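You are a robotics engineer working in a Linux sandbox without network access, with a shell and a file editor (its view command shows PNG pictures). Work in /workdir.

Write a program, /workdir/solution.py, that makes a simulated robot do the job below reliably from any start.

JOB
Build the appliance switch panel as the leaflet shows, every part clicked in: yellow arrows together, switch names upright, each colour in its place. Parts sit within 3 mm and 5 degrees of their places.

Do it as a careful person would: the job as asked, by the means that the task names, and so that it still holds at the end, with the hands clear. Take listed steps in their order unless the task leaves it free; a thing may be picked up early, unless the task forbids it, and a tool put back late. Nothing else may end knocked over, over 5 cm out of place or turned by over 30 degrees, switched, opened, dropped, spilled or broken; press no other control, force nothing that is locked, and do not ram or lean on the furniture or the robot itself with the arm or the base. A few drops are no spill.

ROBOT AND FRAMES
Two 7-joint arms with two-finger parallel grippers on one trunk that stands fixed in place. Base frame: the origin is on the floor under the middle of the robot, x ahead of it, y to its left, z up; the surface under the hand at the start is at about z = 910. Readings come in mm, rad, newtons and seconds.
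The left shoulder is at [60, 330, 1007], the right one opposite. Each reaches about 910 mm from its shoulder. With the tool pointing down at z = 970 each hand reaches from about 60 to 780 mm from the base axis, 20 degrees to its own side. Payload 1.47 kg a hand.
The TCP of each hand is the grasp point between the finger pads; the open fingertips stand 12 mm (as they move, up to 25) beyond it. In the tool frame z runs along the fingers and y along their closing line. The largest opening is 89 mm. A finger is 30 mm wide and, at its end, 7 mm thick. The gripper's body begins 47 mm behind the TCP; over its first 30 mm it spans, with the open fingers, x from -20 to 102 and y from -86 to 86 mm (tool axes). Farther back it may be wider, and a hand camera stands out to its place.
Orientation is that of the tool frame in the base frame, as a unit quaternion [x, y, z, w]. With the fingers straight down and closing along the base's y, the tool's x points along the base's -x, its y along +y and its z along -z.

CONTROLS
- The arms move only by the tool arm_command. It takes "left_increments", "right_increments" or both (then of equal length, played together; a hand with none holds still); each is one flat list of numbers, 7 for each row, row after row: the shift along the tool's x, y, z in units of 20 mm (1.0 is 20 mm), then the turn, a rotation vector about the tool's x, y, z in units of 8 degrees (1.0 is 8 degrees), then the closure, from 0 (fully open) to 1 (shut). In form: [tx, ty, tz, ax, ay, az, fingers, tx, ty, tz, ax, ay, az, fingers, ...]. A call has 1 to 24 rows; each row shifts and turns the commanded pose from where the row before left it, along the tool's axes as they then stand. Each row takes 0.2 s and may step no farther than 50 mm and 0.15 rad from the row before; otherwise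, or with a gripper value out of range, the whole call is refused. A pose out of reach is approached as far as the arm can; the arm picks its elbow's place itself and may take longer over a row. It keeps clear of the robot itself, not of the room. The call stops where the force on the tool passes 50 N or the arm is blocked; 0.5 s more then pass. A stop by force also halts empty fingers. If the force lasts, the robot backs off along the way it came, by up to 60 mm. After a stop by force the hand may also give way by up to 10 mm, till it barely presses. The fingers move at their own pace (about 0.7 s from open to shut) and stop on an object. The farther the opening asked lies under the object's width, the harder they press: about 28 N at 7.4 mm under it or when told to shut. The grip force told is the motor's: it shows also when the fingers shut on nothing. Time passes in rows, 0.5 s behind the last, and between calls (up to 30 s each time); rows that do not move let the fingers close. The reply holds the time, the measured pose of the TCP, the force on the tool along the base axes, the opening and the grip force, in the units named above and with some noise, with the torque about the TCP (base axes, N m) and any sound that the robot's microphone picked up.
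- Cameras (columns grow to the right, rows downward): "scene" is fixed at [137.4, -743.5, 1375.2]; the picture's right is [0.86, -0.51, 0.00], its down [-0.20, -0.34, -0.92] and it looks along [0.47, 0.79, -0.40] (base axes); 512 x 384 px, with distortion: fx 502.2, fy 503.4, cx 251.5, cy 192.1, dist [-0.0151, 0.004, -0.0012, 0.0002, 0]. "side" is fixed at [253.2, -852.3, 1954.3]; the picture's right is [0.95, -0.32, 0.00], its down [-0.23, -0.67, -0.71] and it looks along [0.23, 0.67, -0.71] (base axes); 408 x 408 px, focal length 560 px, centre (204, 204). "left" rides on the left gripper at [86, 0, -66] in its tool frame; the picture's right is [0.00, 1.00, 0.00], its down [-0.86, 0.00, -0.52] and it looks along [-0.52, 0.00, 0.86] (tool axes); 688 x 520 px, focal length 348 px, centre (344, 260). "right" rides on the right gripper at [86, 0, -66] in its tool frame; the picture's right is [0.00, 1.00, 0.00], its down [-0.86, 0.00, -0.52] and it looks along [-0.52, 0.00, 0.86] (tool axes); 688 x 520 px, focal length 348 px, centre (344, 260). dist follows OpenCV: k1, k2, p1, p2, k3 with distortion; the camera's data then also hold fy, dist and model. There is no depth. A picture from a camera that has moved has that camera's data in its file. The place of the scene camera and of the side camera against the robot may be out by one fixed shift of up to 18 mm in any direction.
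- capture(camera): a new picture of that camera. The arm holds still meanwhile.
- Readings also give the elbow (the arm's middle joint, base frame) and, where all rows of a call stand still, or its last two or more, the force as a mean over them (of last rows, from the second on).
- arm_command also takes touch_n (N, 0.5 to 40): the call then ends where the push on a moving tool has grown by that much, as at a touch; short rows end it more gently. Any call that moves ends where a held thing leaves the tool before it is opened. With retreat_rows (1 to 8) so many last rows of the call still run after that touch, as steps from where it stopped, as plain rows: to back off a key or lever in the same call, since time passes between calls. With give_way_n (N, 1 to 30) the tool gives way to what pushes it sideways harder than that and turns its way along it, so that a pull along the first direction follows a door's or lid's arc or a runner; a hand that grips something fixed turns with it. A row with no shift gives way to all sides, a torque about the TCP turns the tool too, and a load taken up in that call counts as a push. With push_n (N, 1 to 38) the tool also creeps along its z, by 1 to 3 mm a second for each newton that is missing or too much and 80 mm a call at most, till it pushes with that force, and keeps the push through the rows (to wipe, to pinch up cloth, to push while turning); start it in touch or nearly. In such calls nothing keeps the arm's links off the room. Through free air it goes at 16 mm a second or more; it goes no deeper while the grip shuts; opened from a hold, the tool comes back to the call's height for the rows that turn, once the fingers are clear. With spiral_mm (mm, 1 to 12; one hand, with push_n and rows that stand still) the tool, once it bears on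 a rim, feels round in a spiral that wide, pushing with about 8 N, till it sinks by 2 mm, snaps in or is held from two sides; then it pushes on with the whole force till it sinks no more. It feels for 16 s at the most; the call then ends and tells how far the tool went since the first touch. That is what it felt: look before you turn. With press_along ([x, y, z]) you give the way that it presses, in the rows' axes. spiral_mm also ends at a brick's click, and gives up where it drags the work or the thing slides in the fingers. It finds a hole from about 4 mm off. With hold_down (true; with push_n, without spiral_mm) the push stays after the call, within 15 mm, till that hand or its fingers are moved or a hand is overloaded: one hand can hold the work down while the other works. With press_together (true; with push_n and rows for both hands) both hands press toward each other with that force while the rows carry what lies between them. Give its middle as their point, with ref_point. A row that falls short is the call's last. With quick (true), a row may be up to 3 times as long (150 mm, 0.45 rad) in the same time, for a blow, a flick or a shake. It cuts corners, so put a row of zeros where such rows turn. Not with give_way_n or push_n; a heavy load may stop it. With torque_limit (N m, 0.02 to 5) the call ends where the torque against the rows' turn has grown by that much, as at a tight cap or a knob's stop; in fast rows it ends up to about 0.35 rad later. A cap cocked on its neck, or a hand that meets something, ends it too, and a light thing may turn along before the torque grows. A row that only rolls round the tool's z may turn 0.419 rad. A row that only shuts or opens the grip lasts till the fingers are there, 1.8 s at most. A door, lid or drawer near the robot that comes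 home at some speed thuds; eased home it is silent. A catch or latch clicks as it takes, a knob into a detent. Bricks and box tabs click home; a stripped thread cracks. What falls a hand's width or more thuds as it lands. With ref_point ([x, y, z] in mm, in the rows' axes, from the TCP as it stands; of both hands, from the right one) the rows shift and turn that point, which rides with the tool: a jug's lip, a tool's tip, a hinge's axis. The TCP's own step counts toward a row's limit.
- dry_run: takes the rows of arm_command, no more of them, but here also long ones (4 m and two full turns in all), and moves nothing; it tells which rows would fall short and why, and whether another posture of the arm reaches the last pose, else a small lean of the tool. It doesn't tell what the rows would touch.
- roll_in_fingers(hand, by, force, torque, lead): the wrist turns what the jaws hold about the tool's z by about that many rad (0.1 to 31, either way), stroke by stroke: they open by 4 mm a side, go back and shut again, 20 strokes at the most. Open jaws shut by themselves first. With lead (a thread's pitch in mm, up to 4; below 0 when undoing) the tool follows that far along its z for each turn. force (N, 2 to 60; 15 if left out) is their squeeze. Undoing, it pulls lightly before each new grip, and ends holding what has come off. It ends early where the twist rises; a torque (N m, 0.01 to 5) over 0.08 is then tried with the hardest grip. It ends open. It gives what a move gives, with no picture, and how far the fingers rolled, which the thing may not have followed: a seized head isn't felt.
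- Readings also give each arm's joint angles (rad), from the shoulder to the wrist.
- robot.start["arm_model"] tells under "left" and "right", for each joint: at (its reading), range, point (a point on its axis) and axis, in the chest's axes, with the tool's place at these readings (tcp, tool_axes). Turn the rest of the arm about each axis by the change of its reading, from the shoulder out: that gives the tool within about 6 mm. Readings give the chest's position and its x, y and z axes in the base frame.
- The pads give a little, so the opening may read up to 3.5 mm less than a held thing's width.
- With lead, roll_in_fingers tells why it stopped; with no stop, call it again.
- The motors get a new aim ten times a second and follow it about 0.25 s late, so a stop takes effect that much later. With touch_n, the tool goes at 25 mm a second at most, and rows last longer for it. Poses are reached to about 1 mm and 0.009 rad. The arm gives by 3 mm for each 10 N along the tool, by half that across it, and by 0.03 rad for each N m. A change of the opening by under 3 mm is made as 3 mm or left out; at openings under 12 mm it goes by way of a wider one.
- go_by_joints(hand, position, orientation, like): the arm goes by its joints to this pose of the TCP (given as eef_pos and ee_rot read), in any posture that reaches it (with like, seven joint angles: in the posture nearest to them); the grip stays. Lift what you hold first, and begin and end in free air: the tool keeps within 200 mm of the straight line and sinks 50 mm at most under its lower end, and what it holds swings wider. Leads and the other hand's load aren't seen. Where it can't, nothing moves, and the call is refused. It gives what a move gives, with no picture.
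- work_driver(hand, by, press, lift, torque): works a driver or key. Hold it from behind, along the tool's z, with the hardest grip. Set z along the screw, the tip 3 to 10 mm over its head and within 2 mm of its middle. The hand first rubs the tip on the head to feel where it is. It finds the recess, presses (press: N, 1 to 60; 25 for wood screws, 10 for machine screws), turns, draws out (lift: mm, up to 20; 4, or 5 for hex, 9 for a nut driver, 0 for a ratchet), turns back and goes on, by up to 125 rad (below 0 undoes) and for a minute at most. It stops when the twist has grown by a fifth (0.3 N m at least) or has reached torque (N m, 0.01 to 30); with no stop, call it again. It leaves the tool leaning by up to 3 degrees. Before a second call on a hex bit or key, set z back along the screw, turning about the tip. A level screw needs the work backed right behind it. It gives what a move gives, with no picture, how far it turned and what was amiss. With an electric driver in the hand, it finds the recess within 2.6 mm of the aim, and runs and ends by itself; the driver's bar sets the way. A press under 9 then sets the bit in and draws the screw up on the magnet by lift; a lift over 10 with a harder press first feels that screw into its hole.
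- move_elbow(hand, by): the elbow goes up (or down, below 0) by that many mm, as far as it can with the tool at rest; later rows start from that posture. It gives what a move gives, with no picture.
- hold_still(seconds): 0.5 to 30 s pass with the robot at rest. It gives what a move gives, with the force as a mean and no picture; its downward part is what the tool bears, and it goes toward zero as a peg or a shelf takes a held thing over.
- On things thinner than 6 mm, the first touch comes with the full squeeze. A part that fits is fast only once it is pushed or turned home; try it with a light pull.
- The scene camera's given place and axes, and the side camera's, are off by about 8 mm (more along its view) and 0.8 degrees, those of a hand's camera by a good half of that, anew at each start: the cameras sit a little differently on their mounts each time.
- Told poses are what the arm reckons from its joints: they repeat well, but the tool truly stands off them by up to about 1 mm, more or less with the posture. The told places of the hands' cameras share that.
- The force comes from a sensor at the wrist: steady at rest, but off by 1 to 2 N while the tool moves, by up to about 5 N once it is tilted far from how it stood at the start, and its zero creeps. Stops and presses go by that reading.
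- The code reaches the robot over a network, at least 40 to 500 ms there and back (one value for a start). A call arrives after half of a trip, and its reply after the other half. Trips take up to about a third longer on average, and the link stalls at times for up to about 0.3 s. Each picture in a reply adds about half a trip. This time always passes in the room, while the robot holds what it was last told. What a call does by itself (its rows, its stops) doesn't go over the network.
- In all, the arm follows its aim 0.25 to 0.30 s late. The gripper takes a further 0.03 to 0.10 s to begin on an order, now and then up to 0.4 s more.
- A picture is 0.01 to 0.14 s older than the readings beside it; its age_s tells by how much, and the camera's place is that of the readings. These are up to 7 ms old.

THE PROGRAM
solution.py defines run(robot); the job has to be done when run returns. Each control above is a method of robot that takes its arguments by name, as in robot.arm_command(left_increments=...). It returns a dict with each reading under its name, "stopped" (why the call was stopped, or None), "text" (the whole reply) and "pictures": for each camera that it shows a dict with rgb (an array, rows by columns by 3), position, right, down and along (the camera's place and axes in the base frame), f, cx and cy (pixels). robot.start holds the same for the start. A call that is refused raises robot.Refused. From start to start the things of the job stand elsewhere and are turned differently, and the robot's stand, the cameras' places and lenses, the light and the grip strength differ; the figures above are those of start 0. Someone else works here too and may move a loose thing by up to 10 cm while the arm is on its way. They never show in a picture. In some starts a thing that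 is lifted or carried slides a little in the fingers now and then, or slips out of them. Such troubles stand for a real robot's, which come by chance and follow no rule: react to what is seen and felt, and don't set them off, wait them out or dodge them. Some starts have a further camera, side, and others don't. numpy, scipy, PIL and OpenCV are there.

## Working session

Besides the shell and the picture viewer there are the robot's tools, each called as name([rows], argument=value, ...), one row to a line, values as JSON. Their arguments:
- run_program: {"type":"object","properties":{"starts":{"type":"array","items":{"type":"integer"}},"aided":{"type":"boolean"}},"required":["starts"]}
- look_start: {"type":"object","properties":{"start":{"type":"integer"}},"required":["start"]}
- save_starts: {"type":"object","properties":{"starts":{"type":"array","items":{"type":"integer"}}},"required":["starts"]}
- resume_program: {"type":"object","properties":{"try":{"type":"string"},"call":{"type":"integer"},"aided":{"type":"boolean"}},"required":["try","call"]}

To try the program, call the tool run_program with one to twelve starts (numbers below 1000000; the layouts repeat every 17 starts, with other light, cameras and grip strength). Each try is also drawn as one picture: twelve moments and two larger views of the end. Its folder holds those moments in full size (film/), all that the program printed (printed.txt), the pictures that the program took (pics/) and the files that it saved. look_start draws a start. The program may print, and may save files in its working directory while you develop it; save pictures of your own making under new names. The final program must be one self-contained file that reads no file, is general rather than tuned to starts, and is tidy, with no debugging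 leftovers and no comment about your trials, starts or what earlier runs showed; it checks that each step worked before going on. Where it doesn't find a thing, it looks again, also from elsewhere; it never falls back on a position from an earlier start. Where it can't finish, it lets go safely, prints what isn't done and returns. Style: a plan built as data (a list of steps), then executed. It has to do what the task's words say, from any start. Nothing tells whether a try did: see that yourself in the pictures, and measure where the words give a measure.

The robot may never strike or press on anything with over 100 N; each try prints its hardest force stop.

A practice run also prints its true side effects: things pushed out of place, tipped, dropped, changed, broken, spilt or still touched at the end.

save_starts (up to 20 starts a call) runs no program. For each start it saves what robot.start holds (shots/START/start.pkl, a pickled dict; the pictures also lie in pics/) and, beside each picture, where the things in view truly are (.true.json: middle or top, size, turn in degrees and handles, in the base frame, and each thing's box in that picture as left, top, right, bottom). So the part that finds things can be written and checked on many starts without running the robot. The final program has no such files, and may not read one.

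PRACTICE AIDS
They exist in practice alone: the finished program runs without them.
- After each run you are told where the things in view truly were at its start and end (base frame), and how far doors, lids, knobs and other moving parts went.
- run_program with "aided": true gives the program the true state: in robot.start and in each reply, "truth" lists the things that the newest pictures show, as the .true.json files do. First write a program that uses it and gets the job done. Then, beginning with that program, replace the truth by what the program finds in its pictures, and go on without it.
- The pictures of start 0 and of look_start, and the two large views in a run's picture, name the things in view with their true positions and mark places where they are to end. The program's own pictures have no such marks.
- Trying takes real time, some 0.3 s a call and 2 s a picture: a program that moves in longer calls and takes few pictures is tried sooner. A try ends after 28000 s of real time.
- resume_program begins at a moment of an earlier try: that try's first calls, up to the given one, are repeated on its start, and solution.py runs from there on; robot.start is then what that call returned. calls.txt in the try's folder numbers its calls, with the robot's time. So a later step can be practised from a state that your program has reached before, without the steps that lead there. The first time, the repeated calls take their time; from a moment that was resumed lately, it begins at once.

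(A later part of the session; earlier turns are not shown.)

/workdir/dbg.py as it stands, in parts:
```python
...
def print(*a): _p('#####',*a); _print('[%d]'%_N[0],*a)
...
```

```bash
cd /workdir; f=runs/026_start34/dbg.txt; n=$(grep -n "face plate is clicked" $f | cut -d: -f1); tail -n +$n $f | grep -v PIC | grep -v ' go_ ' | cut -c1-200 | head -150
```

```text
3021 ##### The face plate is clicked in.
3021 inspect brown fuse carrier
3047   -> brown fuse carrier True [523.5 348.6 921.5] z [0.56, 0.79, -0.26] agr [86.2 86.5] TRUE brown fuse carrier d[ 0.5 -0.4  0.5] tilt 105/108 yaw -124.1/54.0
3047 next_move brown fuse carrier brown fuse carrier
3048   MOVE brown fuse carrier lying left cost 2.9 w 25/39  tilt -7 -> -23 [321.2 170.7 916.2]
3048 pick brown fuse carrier
3053     c699 l arm 2  [509.8 370.3 992.3] F [0.6 0.6 0.6] o 39.6   
3063   align pick [ 0.1 -0.  -0.2 -1.   0.7  0. ] agr 1.00 TRUE brown fuse carrier d[ 0.7 -0.4  0.5] tilt 107/108 yaw -124.2/54.0
3066     c702 l arm 2  [532.7 361.7 979.3] F [0.4 0.2 0.4] o 39.6   
3073     c703 l arm 15 {'touch_n': 6} [532.9 362.3 942.6] F [0.1 0.3 0.6] o 39.6   
3075     c704 l arm 1  [533.1 362.5 942.7] F [0.1 0.9 0.6] o 39.6   
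3077     c705 l arm 1  [533.1 362.3 943.9] F [0.3 0.7 0.6] o 39.6   
3080     c706 l arm 2  [533.1 362.2 943.9] F [0.3 0.7 0.7] o 26.1   
3087     c707 l arm 4  [534.1 361.  988.1] F [0.3 0.6 0.5] o 26.1   
3087 set_down brown fuse carrier
3112   hold [ 0.2 -0.7  0.1 -0.2  0.8 -0.1] agr 0.85 TRUE brown fuse carrier d[ 0.6 -0.9  0.7] tilt 91/92 yaw -126.9/56.0
3117     c713 l arm 3  [319.5 168.6 954.2] F [0.  0.4 0.5] o 26.1   
3122     c714 l arm 9 {'touch_n': 2.5} [319.6 168.3 944. ] F [0.4 0.5 1.2] o 26.1 left hand): the force on the tool changed by as much as was asked; the c  
3126     c715 l arm 2  [319.5 168.3 944. ] F [0.4 0.5 0.8] o 38.7   
3129     c716 l arm 4  [319.3 168.6 989.2] F [0.3 0.4 0.5] o 38.7   
3131 inspect brown fuse carrier
3142     c720 l arm 2  [355.1 201.1 968. ] F [0.3 0.5 0.4] o 88.8   
3144   -> brown fuse carrier True [315.1 159.4 917.2] z [0.5, 0.85, 0.17] agr [90.1 90.3] TRUE brown fuse carrier d[1.1 0.4 0.2] tilt 80/81 yaw 56.8/-120.0
3144 next_move brown fuse carrier brown fuse carrier
3150   MOVE brown fuse carrier up left cost 1.9 w 25/39  tilt 65 -> -15 [315.  160.  934.8]
3150 pick brown fuse carrier
3161     c722 l arm 2  [355.1 201.1 968. ] F [0.3 0.5 0.3] o 39.9   
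3169   align pick [-0.1 -0.1  0.1  0.   0.1  0.3] agr 0.91 TRUE brown fuse carrier d[1.  0.3 0.3] tilt 80/81 yaw 57.7/-120.0
3172     c726 l arm 1  [325.  176.1 973. ] F [0.2 0.4 0.7] o 39.9   
3178     c727 l arm 15 {'touch_n': 6} [325.1 175.  936.1] F [0.2 0.6 0.6] o 39.9   
3180     c728 l arm 1  [324.2 175.7 937.5] F [0.3 0.5 0.6] o 39.9   
3184     c729 l arm 2  [324.2 175.6 937.4] F [0.4 0.6 0.5] o 26.1   
3189     c730 l arm 4  [324.8 176.4 981.8] F [0.2 0.4 0.4] o 26.1   
3189 set_down brown fuse carrier
3207   hold [-0.6 -0.1 -1.1 -0.1  0.1  0.1] agr 0.87 TRUE brown fuse carrier d[ 0.5 -0.4  0.4] tilt 0/1 yaw 100.2/-79.0
3211     c734 l arm 3  [317.9 143.8 955.5] F [0.4 0.6 0.4] o 26.1   
3216     c735 l arm 9 {'touch_n': 2.5} [318.  143.2 944.8] F [0.3 0.3 0.8] o 26.1 left hand): the force on the tool changed by as much as was asked; the c  
3219     c736 l arm 2  [317.9 143.2 944.7] F [0.3 0.3 0.5] o 38.7   
3223     c737 l arm 4  [318.1 143.1 989.8] F [0.2 0.6 0.6] o 38.7   
3226 inspect brown fuse carrier
3235     c741 l arm 2  [339.3 206.7 978.8] F [0.6 0.6 0.5] o 88.8   
3238   -> brown fuse carrier True [315.5 159.9 923.6] z [-0.01, 0.0, 1.0] agr [95.2 94.2] TRUE brown fuse carrier d[ 0.5 -0.1  0.6] tilt 1/0 yaw 100.3/-80.0
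3238 next_move brown fuse carrier brown fuse carrier
3238   MOVE brown fuse carrier HOME right cost 0.0 w 26/38  tilt -1 -> 0 [ 510.5  -13.6 1026.1]
3238 pick brown fuse carrier
3249     c745 r arm 2  [ 280.3 -480.1 1230.4] F [-0.5  1.7 -0.3] o 38.1   
3262   align pick [-0.2  0.1 -0.1 -0.7  0.3  0.5] agr 0.92 TRUE brown fuse carrier d[ 0.3 -0.2  0.5] tilt 1/0 yaw 100.8/-80.0
3265     c750 r arm 2  [315.9 159.7 986.5] F [-0.6  1.8 -0.1] o 38.1   
3270     c751 r arm 14 {'touch_n': 6} [314.2 160.4 952. ] F [-0.6  1.7 -0.1] o 38.1   
3272     c752 r arm 1  [314.3 160.3 952. ] F [-0.7  1.9  0.2] o 38.1   
3274     c753 r arm 1  [315.8 159.4 950.7] F [-0.9  1.7 -0.1] o 38.1   
3277     c754 r arm 2  [315.1 160.2 951.8] F [-0.7  1.9  0. ] o 26.1   
3281     c755 r arm 4  [314.8 160.3 996.2] F [-0.4  1.9 -0.6] o 26.1   
3281 insert brown fuse carrier brown fuse carrier
3294   hold [-1.7 -0.4  3.1  0.2  3.4 -0. ] agr 0.80 TRUE brown fuse carrier d[ 1.6 -1.2 -2.1] tilt 4/1 yaw 164.4/-15.0
3295   panel [-0.7 -0.  -0.5  0.1 -0.  -0.1] agr 0.99 TRUE back box block d[-0.3 -1.   0.3] tilt 0/0 yaw 164.7/165.0
3304     c759 r arm 2  [ 505.9  -12.9 1063.1] F [-0.7  1.7  0.3] o 26.1   
3307     c760 r arm 1  [ 506.8  -12.2 1062.5] F [-0.6  2.  -0.3] o 26.1   
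3311     c761 r arm 1  [ 507.5  -13.  1061.6] F [-0.7  1.9  0. ] o 26.1   
3323     c762 r arm 15 {'push_n': 5} [ 508.3  -12.7 1053.3] F [-0.2  0.8  4.6] o 26.1   
3332     c763 r arm 10 {'push_n': 5} [ 508.   -12.6 1053.1] F [1.2 1.9 5.5] o 26.1   
3342     c764 r arm 10 {'push_n': 5} [ 508.4  -12.5 1052.9] F [-2.2  1.8  5.3] o 26.1   
3347     c765 r arm 5 {'push_n': 1} [ 508.5  -12.6 1053. ] F [-2.3  3.7  0.4] o 26.1   
3352     c766 r arm 2  [ 509.3  -13.3 1053. ] F [-0.7  2.1  0. ] o 32.7   
3356     c767 r arm 3  [ 509.4  -12.6 1083.5] F [-0.5  2.2 -0.2] o 32.7   
3356 press brown fuse carrier brown fuse carrier
3359     c768 r arm 2  [ 509.4  -12.6 1083.1] F [-0.7  2.2 -0.2] o 0.0   
3367     c770 r arm 12 {'touch_n': 5} [ 510.1  -13.8 1066. ] F [-0.5  2.  -0.1] o 0.0   
3377     c771 r arm 14 {'push_n': 6} [ 510.4  -13.9 1062. ] F [-1.6 -0.4  7.1] o 0.0   
3393     c772 r arm 24 {'push_n': 5} [ 511.   -14.9 1061. ] F [-2.6  1.4  4.7] o 0.0   
3401     c773 r arm 8 {'push_n': 6} [ 510.5  -14.2 1061. ] F [-0.3  0.6  5.8] o 0.0   
3417     c774 r arm 24 {'push_n': 5} [ 508.9  -12.2 1061.4] F [0.3 1.1 5.1] o 0.0   
3424     c775 r arm 8 {'push_n': 6} [ 510.4  -14.2 1060.2] F [-0.3  0.9  5.5] o 0.0   
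3430     c776 r arm 5 {'push_n': 1} [ 509.5  -13.6 1061.1] F [-0.3  1.8  1.6] o 0.0   
3435     c777 r arm 3  [ 509.2  -14.  1095.8] F [-0.6  2.3  0. ] o 0.0   
3435 inspect brown fuse carrier
3442     c779 r arm 2  [ 525.8  -42.2 1111.9] F [-0.7  2.3  0.3] o 88.8   
3450   -> black fuse carrier True [ 499.    -2.3 1022.4] z [0.11, -0.01, -0.99] agr [76. 54.] TRUE brown fuse carrier d[-11.    7.7  -2.6] tilt 174/15 yaw -16.0/-15.0
3450 inspect red fuse carrier
3470   -> red fuse carrier True [608.8 399.9 917.4] z [-0.19, 0.98, 0.02] agr [78.6 77. ] TRUE red fuse carrier d[ 0.8 -0.1  0.4] tilt 89/90 yaw 121.3/-79.0
3470 inspect black fuse carrier
3496   -> black fuse carrier True [735.9 383.7 916.6] z [-0.65, -0.75, 0.12] agr [98.6 86.5] TRUE black fuse carrier d[ 0.9 -0.3 -0.4] tilt 83/81 yaw -130.6/50.0
3496 search_panel
3532 inspect 
3561   -> black fuse carrier True [ 449.4  -62.7 1013.6] z [-0.96, 0.25, 0.12] agr [75.  77.5] TRUE brown fuse carrier d[-60.6 -52.7 -11.4] tilt 83/15 yaw -118.8/-15.0
3561 search_panel
3601 inspect 
3631   ->  False [ 456.3  -58.1 1008.7] z [-0.9, 0.29, -0.33] agr [92.  73.7] TRUE brown fuse carrier d[-53.7 -48.1 -16.3] tilt 109/15 yaw -15.6/-15.0
3631 next_move  brown fuse carrier
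3632 inspect black fuse carrier
3633   -> black fuse carrier True [ 449.7  -63.4 1013.4] z [-0.97, 0.24, 0.06] agr [76.1 62.2] TRUE brown fuse carrier d[-60.3 -53.4 -11.6] tilt 87/15 yaw -110.2/-15.0
3634 inspect black fuse carrier
3634   -> black fuse carrier True [ 499.    -2.2 1022.3] z [0.1, -0.01, -0.99] agr [73.7 54. ] TRUE brown fuse carrier d[-11.    7.8  -2.7] tilt 174/15 yaw -15.7/-15.0
3637   MOVE black fuse carrier lying right cost 1.2 w 14/23 ROUGH tilt nan -> nan [315.1 158.7 910.9]
3637 pick black fuse carrier
3664     c829 r arm 2  [ 280.  -480.  1230.1] F [-0.4  2.3  0.2] o 22.5   
3676   align pick [-0.3  0.1  0.1  0.2  1.5  0.5] agr 0.61 TRUE brown fuse carrier d[-11.    7.8  -2.5] tilt 175/15 yaw -15.2/-15.0
3679     c833 r arm 2  [ 500.9   -2.9 1083.6] F [-0.1  2.2  0. ] o 22.5   
3686     c834 r arm 14 {'touch_n': 6} [ 500.7   -3.9 1064.5] F [0.  1.4 1.5] o 22.5 (right hand): the force on the tool changed by as much as was asked; the  
3691     c835 r arm 7 {'touch_n': 6} [ 500.7   -3.2 1064.6] F [-0.3  1.6  1.2] o 22.5 right hand): the force on the tool changed by as much as was asked; the   
3691 ##### Setback: the fingers met something.
3691 let_go
3696     c836 r arm 3  [ 500.6   -3.7 1103.6] F [-0.3  2.4  0.1] o 22.5   
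3699     c837 r arm 2  [ 500.5   -3.7 1103.9] F [-0.3  2.5  0.1] o 88.8   
3893 interpret
3899   mounts [array([3.9, 2.4, 8.1, 0.3, 0.3, 0.4]), array([ 0.4, -0.6, -1.3,  0.1,  0.2,  0.3])] spots 54
3899     [477.5 -38.3 966.6] 165 0.93 TRUE back box block d[ 0.5 -0.3  0.1] tilt 0/0 yaw 164.7/165.0
3899    black fuse carrier [735.8 383.8 915.3] -116 0.92 TRUE black fuse carrier d[ 0.8 -0.2 -1.7] tilt 81/81 yaw -115.6/50.0
3899    red fuse carrier [608.5 400.6 916.5] 42 0.89 TRUE red fuse carrier d[ 0.5  0.6 -0.5] tilt 89/90 yaw 42.1/-79.0
3899     [553.6 -28.1 921.3] -91 0.88 
3899     [ 878.   130.3 1022. ] -85 0.83 
3900 inspect red fuse carrier
3925   -> red fuse carrier True [608.3 399.9 917.2] z [-0.2, 0.98, 0.04] agr [80.  85.1] TRUE red fuse carrier d[ 0.3 -0.1  0.2] tilt 87/90 yaw 105.6/-79.0
3925 inspect black fuse carrier
3944   -> black fuse carrier True [735.6 383.4 916.8] z [-0.64, -0.74, 0.23] agr [97.1 84.9] TRUE black fuse carrier d[ 0.6 -0.6 -0.2] tilt 77/81 yaw -125.5/50.0
3944 search_panel
3973 ##### Setback: the brown fuse carrier is not to be seen.
3973 let_go
4163 interpret
4171   mounts [array([3.9, 2.4, 8.1, 0.3, 0.3, 0.4]), array([ 0.4, -0.6, -1.3,  0.1,  0.2,  0.3])] spots 54
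4171     [477.5 -38.3 966.7] 165 0.91 TRUE back box block d[ 0.5 -0.3  0.2] tilt 0/0 yaw 164.7/165.0
4171    black fuse carrier [735.7 383.6 915.8] -133 0.92 TRUE black fuse carrier d[ 0.7 -0.4 -1.2] tilt 81/81 yaw -132.9/50.0
4171    red fuse carrier [608.4 400.5 916.8] 34 0.90 TRUE red fuse carrier d[ 0.4  0.5 -0.2] tilt 90/90 yaw 33.6/-79.0
4171     [553.6 -28.1 921.3] -91 0.89 
4171     [ 878.   130.3 1022. ] -85 0.82 
4171 inspect red fuse carrier
4196   -> red fuse carrier True [608.8 400.  917.3] z [-0.19, 0.98, 0.02] agr [76.5 79.7] TRUE red fuse carrier d[0.8 0.  0.3] tilt 89/90 yaw 118.5/-79.0
4196 inspect black fuse carrier
4215   -> black fuse carrier True [735.7 383.6 916.9] z [-0.65, -0.75, 0.12] agr [95.7 85.1] TRUE black fuse carrier d[ 0.7 -0.4 -0.1] tilt 83/81 yaw -128.9/50.0
4215 search_panel
4256 inspect 
4274   -> black fuse carrier True [ 450.6  -56.6 1013.7] z [-0.98, 0.17, 0.1] agr [62.7 73.6] TRUE brown fuse carrier d[-59.4 -47.6 -11.3] tilt 84/18 yaw -119.4/-15.0
4274 search_panel
4308 ##### Setback: the brown fuse carrier is not to be seen.
4308 let_go
4318     c1013 l arm 3  [ 418.7   17.8 1140.5] F [0.3 0.3 0.5] o 88.8   
4491 interpret
4502   mounts [array([3.9, 2.4, 8.1, 0.3, 0.3, 0.4]), array([ 0.4, -0.6, -1.3,  0.1,  0.2,  0.3])] spots 54
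4502     [477.4 -38.2 966.6] 165 0.92 TRUE back box block d[ 0.4 -0.2  0.1] tilt 0/0 yaw 164.7/165.0
4502    black fuse carrier [735.6 383.5 916.4] -127 0.91 TRUE black fuse carrier d[ 0.6 -0.5 -0.6] tilt 87/81 yaw -127.4/50.0
4502    red fuse carrier [608.5 400.4 917. ] 53 0.87 TRUE red fuse carrier d[ 0.5  0.4 -0. ] tilt 89/90 yaw 53.4/-79.0
4502     [553.6 -28.1 921.3] -91 0.97 
4502     [ 878.   130.3 1022. ] -85 0.76 
4502 inspect red fuse carrier
4533   -> red fuse carrier True [608.7 399.8 917.2] z [-0.19, 0.98, 0.02] agr [73.5 78.4] TRUE red fuse carrier d[ 0.7 -0.2  0.2] tilt 89/90 yaw 107.1/-79.0
4533 inspect black fuse carrier
4554   -> black fuse carrier True [735.8 383.6 916.8] z [-0.64, -0.76, 0.12] agr [95.7 94.6] TRUE black fuse carrier d[ 0.8 -0.4 -0.2] tilt 83/81 yaw -130.8/50.0
4554 search_panel
4584 inspect 
4605   -> black fuse carrier True [ 509.7   -9.5 1024.9] z [0.09, 0.31, 0.95] agr [86.8 96.7] TRUE brown fuse carrier d[-0.3 -0.5 -0.1] tilt 19/18 yaw 165.0/-15.0
```

```bash
cd /workdir; cat > seg.py <<'E'
import sys,re
for s in sys.argv[2:]:
    L=[l.rstrip() for l in open(f'runs/{s}/dbg.txt') if 'PIC' not in l and ' go_ ' not in l]
    on=False;k=0
    for l in L:
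        w=l.split()
        if len(w)>1 and w[1]=='insert' and 'carrier' in l:
            on=True;k+=1
            if k>int(sys.argv[1]): break
            print('=====',s)
        elif on and len(w)>1 and w[1] in('inspect','search_panel','let_go','next_move'): on=False
        if on: print(l[5:150])
E
python3 seg.py 3 026_start35 026_start36 | cut -c1-150
```

```text
===== 026_start35
insert brown fuse carrier brown fuse carrier
  hold [-2.7  0.4  4.2 -0.3 -2.7  0.2] agr 0.77 TRUE brown fuse carrier d[-1.1 -4.  -3.6] tilt 3/4 yaw -88.4/-88.0
  panel [-0.3 -0.2 -0.6 -0.  -0.   0.1] agr 0.97 TRUE back box block d[-0.5  0.1 -0.2] tilt 0/0 yaw -87.9/-88.0
    c882 l arm 2  [ 569.5  -34.7 1064.6] F [ 0.1  0.8 -0.6] o 25.8
    c883 l arm 1  [ 569.4  -35.  1064.6] F [ 0.1  0.7 -0.7] o 25.8
    c884 l arm 1  [ 568.6  -36.1 1064.2] F [ 0.1  0.4 -0.7] o 25.8
    c885 l arm 15 {'push_n': 5} [ 569.2  -35.1 1057.9] F [-0.2  0.6  4.7] o 25.8
    c886 l arm 10 {'push_n': 5} [ 569.1  -35.3 1057.9] F [-0.1  1.6  4.7] o 25.8
    c887 l arm 10 {'push_n': 5} [ 568.7  -34.6 1058. ] F [ 0.8 -1.1  4.5] o 25.8
    c888 l arm 5 {'push_n': 1} [ 569.1  -34.  1057.9] F [-0.6 -0.2  1.6] o 25.8
    c889 l arm 3  [ 568.6  -34.7 1079. ] F [ 0.6  1.  -0.1] o 25.8
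  hold [-0.1 -0.3 -0.3 -0.   0.4  0.1] agr 0.82 TRUE brown fuse carrier d[-0.3 -3.4 -3.5] tilt 1/2 yaw -88.1/-88.0
  panel [ 0.2 -0.  -0.4  0.1 -0.1  0. ] agr 0.95 TRUE back box block d[-0.2  0.1 -0.6] tilt 0/0 yaw -87.9/-88.0
    c891 l arm 2  [ 569.6  -34.6 1064.8] F [ 0.5  0.5 -0.7] o 25.8
    c892 l arm 1  [ 569.5  -35.8 1064.5] F [ 0.3  1.  -0.5] o 25.8
    c893 l arm 1  [ 569.5  -35.8 1064.3] F [ 0.2  0.8 -0.8] o 25.8
    c894 l arm 15 {'push_n': 5} [ 570.2  -35.  1057.8] F [0.  1.5 4.4] o 25.8
    c895 l arm 10 {'push_n': 5} [ 570.2  -35.2 1057.8] F [-0.1  2.   5.5] o 25.8
    c896 l arm 10 {'push_n': 5} [ 570.1  -34.9 1057.9] F [ 0.9 -0.9  5. ] o 25.8
    c897 l arm 5 {'push_n': 1} [ 569.5  -33.4 1057.8] F [0.1 0.5 2. ] o 25.8
    c898 l arm 3  [ 568.9  -35.5 1078.3] F [-0.3  0.1  0. ] o 25.8
  hold [-0.3 -0.  -0.4 -0.1  0.7  0.1] agr 0.80 TRUE brown fuse carrier d[-0.8 -3.5 -3.7] tilt 1/2 yaw -87.7/-88.0
  panel [-0.2 -0.2  0.2  0.  -0.   0. ] agr 0.97 TRUE back box block d[-0.3  0.  -0.4] tilt 0/0 yaw -87.9/-88.0
    c900 l arm 2  [ 569.4  -34.7 1064.5] F [ 0.2  0.9 -0.3] o 25.8
    c901 l arm 1  [ 569.3  -34.9 1062.7] F [ 0.1  0.8 -0.3] o 25.8
    c902 l arm 1  [ 569.3  -35.1 1064. ] F [ 0.3  0.3 -0.6] o 25.8
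    c903 l arm 15 {'push_n': 5} [ 569.1  -34.7 1057.8] F [-0.8  1.   5.6] o 25.8
    c904 l arm 2 {'push_n': 10, 'spiral_mm': 4} [ 568.6  -37.3 1049.3] F [ 0.6  0.5 -0.1] o 25.8 left hand): it sank and bears again, or is held 
    c905 l arm 6 {'push_n': 8} [ 568.2  -37.3 1049.3] F [-1.4  2.   8.5] o 25.8
    c906 l arm 5 {'push_n': 12} [ 568.2  -37.3 1048.8] F [-2.3  2.9 11.9] o 25.8
    c907 l arm 5 {'push_n': 17} [ 568.   -37.4 1047.6] F [-1.   1.9 15.5] o 25.8
    c908 l arm 5 {'push_n': 22} [ 567.9  -37.3 1047.5] F [-2.9  2.6 21.5] o 25.8
    c909 l arm 5 {'push_n': 26} [ 568.   -37.4 1043.5] F [-0.9  1.6 24.3] o 25.8  ['heard: snap']
    c910 l arm 5 {'push_n': 1} [ 568.4  -37.6 1043.5] F [ 4.3 -3.1  0.9] o 25.8
    c911 l arm 2  [ 568.5  -37.7 1043.5] F [ 0.   0.7 -0.8] o 32.6
    c912 l arm 3  [ 567.1  -35.4 1071.2] F [-0.3  0.6 -0.1] o 32.6
##### The brown fuse carrier is clicked in.
===== 026_start35
insert black fuse carrier black fuse carrier
  hold [-1.   0.3 -0.5 -0.1  1.1 -0. ] agr 0.86 TRUE black fuse carrier d[-0.5 -1.  -1.1] tilt 1/3 yaw -88.0/92.0
  panel [ 0.4  0.4  0.5 -0.  -0.1  0.5] agr 0.95 TRUE back box block d[0.1 0.4 0.2] tilt 0/0 yaw -87.4/-88.0
    c957 r arm 2  [ 570.7  -64.5 1059.2] F [0.2 0.3 0.9] o 25.8
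    c958 r arm 1  [ 570.7  -64.2 1059.5] F [0.2 0.6 0.7] o 25.8
    c959 r arm 1  [ 570.   -62.8 1058.3] F [0.1 0.5 0.7] o 25.8
    c960 r arm 15 {'push_n': 5} [ 570.2  -63.1 1054.5] F [-0.9 -0.1  5.5] o 25.8
    c961 r arm 2 {'push_n': 10, 'spiral_mm': 4} [ 570.5  -65.5 1046.3] F [0.6 0.9 0.9] o 25.8 right hand): it sank and bears again, or is held fr
    c962 r arm 10 {'push_n': 5} [ 570.4  -65.6 1046.3] F [-0.9  1.3  4.6] o 25.8
    c963 r arm 10 {'push_n': 5} [ 570.5  -65.3 1046.3] F [-2.5 -3.2  5.8] o 25.8
    c964 r arm 5 {'push_n': 1} [ 570.7  -65.2 1046.3] F [-1.7 -2.6  0.6] o 25.8
    c965 r arm 2  [ 570.4  -64.2 1047.3] F [0.2 0.5 1.2] o 32.6
    c966 r arm 3  [ 570.   -63.6 1076.8] F [0.2 0.6 0.8] o 32.6
press black fuse carrier black fuse carrier
    c967 r arm 2  [ 569.9  -63.8 1076.7] F [0.3 0.5 0.8] o 0.0
    c969 r arm 12 {'touch_n': 5} [ 571.   -65.1 1066.5] F [0.  0.6 1.2] o 0.0
    c970 r arm 1  [ 571.   -64.9 1066.1] F [0.2 0.4 0.9] o 0.0
    c971 r arm 14 {'push_n': 6} [ 570.5  -64.5 1056. ] F [-0.4  1.1  5.6] o 0.0
    c972 r arm 24 {'push_n': 5} [ 571.4  -65.5 1056.1] F [-1.   2.6  4.6] o 0.0
    c973 r arm 8 {'push_n': 6} [ 571.5  -65.  1055.9] F [-0.7  0.5  5.8] o 0.0
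    c974 r arm 24 {'push_n': 5} [ 570.6  -64.3 1056. ] F [ 1.2 -1.4  5.2] o 0.0
    c975 r arm 8 {'push_n': 6} [ 571.5  -64.7 1055.6] F [0.3 1.1 6.1] o 0.0
    c976 r arm 5 {'push_n': 1} [ 571.1  -65.2 1055.8] F [0.1 0.6 1.5] o 0.0
    c977 r arm 3  [ 571.1  -65.2 1091.7] F [0.3 0.5 0.6] o 0.0
===== 026_start35
insert black fuse carrier black fuse carrier
  hold [ 0.1  0.   0.3 -0.1  0.6  0.1] agr 0.93 TRUE black fuse carrier d[0.  0.5 0.3] tilt 1/3 yaw 92.3/-88.0
  panel [-0.1  0.3  0.1 -0.1 -0.  -0.2] agr 0.96 TRUE back box block d[0.  0.7 0.3] tilt 0/0 yaw -87.6/-88.0
    c995 r arm 2  [ 570.6  -65.  1059.6] F [0.1 1.  0.8] o 25.8
    c996 r arm 15 {'push_n': 5} [ 570.5  -64.4 1052.5] F [0.  1.1 4.6] o 25.8
    c997 r arm 10 {'push_n': 5} [ 570.5  -64.6 1052.4] F [0.2 2.8 4.4] o 25.8
    c998 r arm 10 {'push_n': 5} [ 570.5  -64.3 1052.3] F [-0.1 -0.5  5. ] o 25.8
    c999 r arm 5 {'push_n': 1} [ 570.5  -64.1 1052.7] F [ 0.4 -1.6  0.5] o 25.8
    c1000 r arm 3  [ 569.7  -63.6 1075.5] F [0.2 1.1 0.9] o 25.8
  hold [-0.5  0.2  0.1 -0.2  0.3  0.1] agr 0.86 TRUE black fuse carrier d[-0.1  0.  -0.1] tilt 0/2 yaw 92.2/-88.0
  panel [-0.   0.2 -0.   0.  -0.  -0.1] agr 0.94 TRUE back box block d[-0.   0.9  0.3] tilt 0/0 yaw -87.7/-88.0
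    c1002 r arm 2  [ 570.5  -64.5 1060.3] F [0.  0.9 0.9] o 25.8
    c1003 r arm 1  [ 571.2  -62.6 1060.7] F [0.  0.9 1. ] o 25.8
    c1004 r arm 1  [ 570.8  -64.4 1059.7] F [-0.1  0.9  1. ] o 25.8
    c1005 r arm 15 {'push_n': 5} [ 570.9  -64.  1052.7] F [1.  0.3 4.3] o 25.8
    c1006 r arm 10 {'push_n': 5} [ 570.9  -64.2 1052.6] F [1.3 1.9 5.6] o 25.8
    c1007 r arm 10 {'push_n': 5} [ 571.   -63.8 1052.5] F [-0.3 -1.3  4.4] o 25.8
    c1008 r arm 5 {'push_n': 1} [ 570.7  -63.8 1052.9] F [ 1.3 -1.   1.1] o 25.8
    c1009 r arm 3  [ 569.4  -61.8 1076.5] F [0.  0.9 1.1] o 25.8
  hold [-0.4 -0.   0.1 -0.   0.1  0.1] agr 0.84 TRUE black fuse carrier d[-0.2 -0.5 -0.2] tilt 1/2 yaw 92.5/-88.0
  panel [ 0.  -0.2  0.2  0.1 -0.   0.1] agr 0.95 TRUE back box block d[ 0.  -0.3  0.5] tilt 0/0 yaw -87.6/-88.0
    c1011 r arm 2  [ 571.2  -64.4 1059.5] F [-0.1  1.   0.9] o 25.8
    c1012 r arm 1  [ 569.9  -63.4 1060. ] F [-0.2  1.   1.1] o 25.8
    c1013 r arm 1  [ 570.   -63.5 1060. ] F [-0.2  1.   1.2] o 25.8
    c1014 r arm 15 {'push_n': 5} [ 570.4  -63.9 1052.6] F [-0.4  0.6  4.6] o 25.8
    c1015 r arm 10 {'push_n': 5} [ 570.5  -64.  1052.5] F [-0.8  2.2  4.2] o 25.8
    c1016 r arm 10 {'push_n': 5} [ 570.6  -63.5 1052.5] F [-1.9 -2.8  5.5] o 25.8
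    c1017 r arm 5 {'push_n': 1} [ 570.5  -63.6 1052.7] F [ 0.3 -1.7  0.7] o 25.8
    c1018 r arm 3  [ 570.1  -61.9 1077.1] F [-0.1  0.9  0.7] o 25.8
##### Setback: the black fuse carrier does not find its opening.
===== 026_start36
insert brown fuse carrier brown fuse carrier
  hold [-4.1 -0.   4.3  0.   0.8  0. ] agr 0.93 TRUE brown fuse carrier d[-3.3  0.1 -3.5] tilt 1/2 yaw 174.2/-6.0
  panel [-0.4  0.1 -0.2  0.  -0.1 -0.1] agr 0.99 TRUE back box block d[-0.7 -0.6  0. ] tilt 0/0 yaw 174.2/174.0
    c560 r arm 2  [ 595.3  -59.1 1063.5] F [-0.2  0.3  0. ] o 26.1
    c561 r arm 15 {'push_n': 5} [ 594.5  -59.1 1056.4] F [-2.7  0.1  5.6] o 26.1
    c562 r arm 10 {'push_n': 5} [ 594.2  -59.1 1056.1] F [-1.1  0.1  5.1] o 26.1
    c563 r arm 10 {'push_n': 5} [ 594.5  -58.8 1055.9] F [-7.6 -1.3  6.5] o 26.1
    c564 r arm 5 {'push_n': 1} [ 594.8  -58.7 1056.1] F [-4.9 -0.7  1.3] o 26.1
    c565 r arm 3  [ 597.1  -59.1 1079.6] F [-0.2  0.1 -0.3] o 26.1
  hold [-0.1  0.  -0.3  0.  -0.5  0. ] agr 0.83 TRUE brown fuse carrier d[-3.4  0.3 -3.6] tilt 0/2 yaw 174.2/-6.0
  panel [ 0.1 -0.  -0.3  0.  -0.1 -0. ] agr 0.95 TRUE back box block d[-0.5 -0.6 -0.3] tilt 0/0 yaw 174.2/174.0
    c567 r arm 2  [ 594.9  -58.7 1063.1] F [-0.2  0.3 -0.1] o 26.1
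    c568 r arm 15 {'push_n': 5} [ 594.3  -58.9 1056.5] F [-2.6  0.2  4.4] o 26.1
    c569 r arm 10 {'push_n': 5} [ 593.8  -58.8 1056.1] F [-1.4 -0.2  5.3] o 26.1
    c570 r arm 10 {'push_n': 5} [ 594.2  -58.6 1056. ] F [-7.1 -1.1  4.9] o 26.1
    c571 r arm 5 {'push_n': 1} [ 594.4  -58.6 1056.2] F [-5.2  0.6  1.1] o 26.1
    c572 r arm 3  [ 597.3  -59.  1078.1] F [-0.2  0.5 -0.3] o 26.1
  hold [-2.8 -0.1  1.7  0.1  3.5 -0.1] agr 0.76 TRUE brown fuse carrier d[-4.8  0.7 -5.8] tilt 4/2 yaw 174.3/-6.0
  panel [ 0.1  0.2  0.1 -0.  -0.1  0.1] agr 0.95 TRUE back box block d[-0.4 -0.5 -0.2] tilt 0/0 yaw 174.3/174.0
    c574 r arm 2  [ 598.3  -59.4 1065.9] F [-0.3  0.2  0.2] o 26.1
    c575 r arm 1  [ 599.4  -59.2 1064.5] F [-0.2  0.3 -0.2] o 26.1
    c576 r arm 15 {'push_n': 5} [ 599.6  -59.3 1056.7] F [-0.7  0.2  4.4] o 26.1
    c577 r arm 10 {'push_n': 5} [ 599.4  -59.3 1056.7] F [1.2 0.3 4.2] o 26.1
    c578 r arm 10 {'push_n': 5} [ 599.8  -59.3 1056.7] F [-2.5  0.4  4.7] o 26.1
    c579 r arm 5 {'push_n': 1} [ 600.8  -59.9 1056.7] F [-0.8  0.5  0.6] o 26.1
    c580 r arm 3  [ 599.3  -59.3 1080.1] F [-0.3  0.3 -0.2] o 26.1
##### Setback: the brown fuse carrier does not find its opening.
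===== 026_start36
insert brown fuse carrier brown fuse carrier
  hold [-2.8 -0.   6.1  0.   1.  -0. ] agr 0.79 TRUE brown fuse carrier d[-4.   0.6 -5.1] tilt 1/3 yaw 174.1/-6.0
  panel [-0.2 -0.2 -0.3  0.   0.1 -0. ] agr 0.97 TRUE back box block d[-0.3 -0.6 -0.3] tilt 0/0 yaw 174.3/174.0
    c677 r arm 2  [ 594.6  -58.9 1063.6] F [0.2 0.5 0.2] o 26.1
    c678 r arm 1  [ 594.6  -59.  1064.5] F [-0.1  0.4 -0.2] o 26.1
    c679 r arm 1  [ 594.6  -58.9 1064.5] F [-0.1  0.4 -0.1] o 26.1
    c680 r arm 15 {'push_n': 5} [ 594.2  -58.4 1055.4] F [-0.9 -0.1  4.8] o 26.1
    c681 r arm 10 {'push_n': 5} [ 594.2  -58.2 1055.4] F [ 0.4 -0.1  4.6] o 26.1
    c682 r arm 10 {'push_n': 5} [ 594.8  -58.2 1055.5] F [-2.1  0.1  4.9] o 26.1
    c683 r arm 5 {'push_n': 1} [ 596.2  -58.8 1055.7] F [0.  0.8 2.2] o 26.1
    c684 r arm 2  [ 596.   -58.8 1054.7] F [ 0.   0.5 -0.1] o 32.7
    c685 r arm 3  [ 596.   -59.  1084.1] F [-0.1  0.6 -0.3] o 32.7
press brown fuse carrier brown fuse carrier
    c686 r arm 2  [ 595.8  -58.8 1084.5] F [-0.1  0.5 -0.2] o 0.0
    c688 r arm 12 {'touch_n': 5} [ 590.8  -58.5 1065.1] F [0.  0.4 0.2] o 0.0
    c689 r arm 14 {'push_n': 6} [ 590.9  -58.1 1053.4] F [-0.7  0.   6.2] o 0.0
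    c690 r arm 24 {'push_n': 5} [ 592.3  -59.  1053.5] F [-1.4  1.9  5.5] o 0.0
    c691 r arm 8 {'push_n': 6} [ 591.9  -58.8 1053.3] F [-0.1 -1.2  6.6] o 0.0
    c692 r arm 24 {'push_n': 5} [ 590.3  -56.8 1053.3] F [ 1.  -0.9  4.1] o 0.0
    c693 r arm 8 {'push_n': 6} [ 590.7  -56.9 1053.3] F [-0.4  2.   6.4] o 0.0
    c694 r arm 5 {'push_n': 12} [ 591.1  -57.2 1053.1] F [-0.1  1.2 11.5] o 0.0
    c695 r arm 5 {'push_n': 17} [ 592.3  -56.9 1053. ] F [ 1.   1.1 17.3] o 0.0
    c696 r arm 5 {'push_n': 22} [ 592.3  -56.9 1053. ] F [-0.4 -0.5 22.5] o 0.0
    c697 r arm 5 {'push_n': 26} [ 592.3  -56.9 1052.9] F [-1.3 -1.1 26.3] o 0.0
    c698 r arm 5 {'push_n': 30} [ 592.2  -57.  1052.9] F [-0.6 -0.3 29.9] o 0.0
    c699 r arm 5 {'push_n': 34} [ 592.3  -57.  1052.9] F [-1.1 -0.9 33.7] o 0.0
    c700 r arm 5 {'push_n': 38} [ 592.8  -56.8 1052.7] F [-1.9 -1.2 38.7] o 0.0
    c701 r arm 5 {'push_n': 38} [ 592.7  -56.8 1052.8] F [ 1.8  0.6 37. ] o 0.0
    c702 r arm 5  [ 592.6  -56.9 1052.8] F [ 1.  -0.1 40.7] o 0.0
    c703 r arm 5 {'push_n': 1} [ 591.4  -57.8 1053.1] F [-0.2  0.9  2. ] o 0.0
    c704 r arm 3  [ 590.8  -57.7 1086.1] F [ 0.2  0.8 -0.3] o 0.0
===== 026_start36
insert brown fuse carrier brown fuse carrier
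  hold [-1.1  0.4  2.8 -0.2  0.5  0. ] agr 0.91 TRUE brown fuse carrier d[-1.7 -0.4 -2.1] tilt 0/1 yaw 174.1/-7.0
  panel [-0.2 -0.1 -0.3  0.  -0.  -0.1] agr 0.97 TRUE back box block d[ 0.  -0.5 -0.3] tilt 0/0 yaw 174.2/174.0
    c981 r arm 2  [ 592.5  -58.3 1062. ] F [ 0.4  0.4 -0.4] o 26.1
    c982 r arm 1  [ 592.6  -58.4 1061.6] F [ 0.5  0.4 -0.5] o 26.1
    c983 r arm 1  [ 592.4  -58.3 1061.3] F [ 0.2  0.3 -0.6] o 26.1
    c984 r arm 15 {'push_n': 5} [ 591.5  -57.9 1052. ] F [-2.9 -0.5  4.9] o 26.1
    c985 r arm 10 {'push_n': 5} [ 591.4  -57.9 1052. ] F [-1.3 -0.4  4.9] o 26.1
    c986 r arm 10 {'push_n': 5} [ 592.2  -57.8 1051.9] F [-7.1 -1.6  6. ] o 26.1
    c987 r arm 5 {'push_n': 1} [ 592.5  -57.7 1052. ] F [-3.5  0.8 -0.1] o 26.1
    c988 r arm 2  [ 594.5  -58.5 1051.7] F [ 0.1  0.4 -0.6] o 33.3
    c989 r arm 3  [ 594.1  -58.3 1081.3] F [ 0.2  0.3 -0.9] o 32.7
press brown fuse carrier brown fuse carrier
    c990 r arm 2  [ 594.1  -58.2 1081.3] F [ 0.3  0.6 -0.7] o 0.0
    c992 r arm 12 {'touch_n': 5} [ 591.2  -57.8 1066. ] F [ 0.2  0.3 -0.5] o 0.0
    c993 r arm 14 {'push_n': 6} [ 591.   -56.5 1060.7] F [-0.5  1.9  5.7] o 0.0
    c994 r arm 24 {'push_n': 5} [ 591.8  -58.5 1060. ] F [-1.6  2.2  5.6] o 0.0
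    c995 r arm 8 {'push_n': 6} [ 591.   -57.  1057.7] F [0.4 1.7 3.5] o 0.0
    c996 r arm 24 {'push_n': 5} [ 590.7  -55.8 1055.5] F [2.3 0.8 3.4] o 0.0
    c997 r arm 8 {'push_n': 6} [ 590.8  -56.2 1055.5] F [-0.8  1.7  6.6] o 0.0
    c998 r arm 5 {'push_n': 1} [ 591.   -57.5 1055.6] F [-0.1  1.8  1.6] o 0.0
    c999 r arm 3  [ 591.1  -58.2 1089.9] F [ 0.3  0.5 -0.2] o 0.0
```

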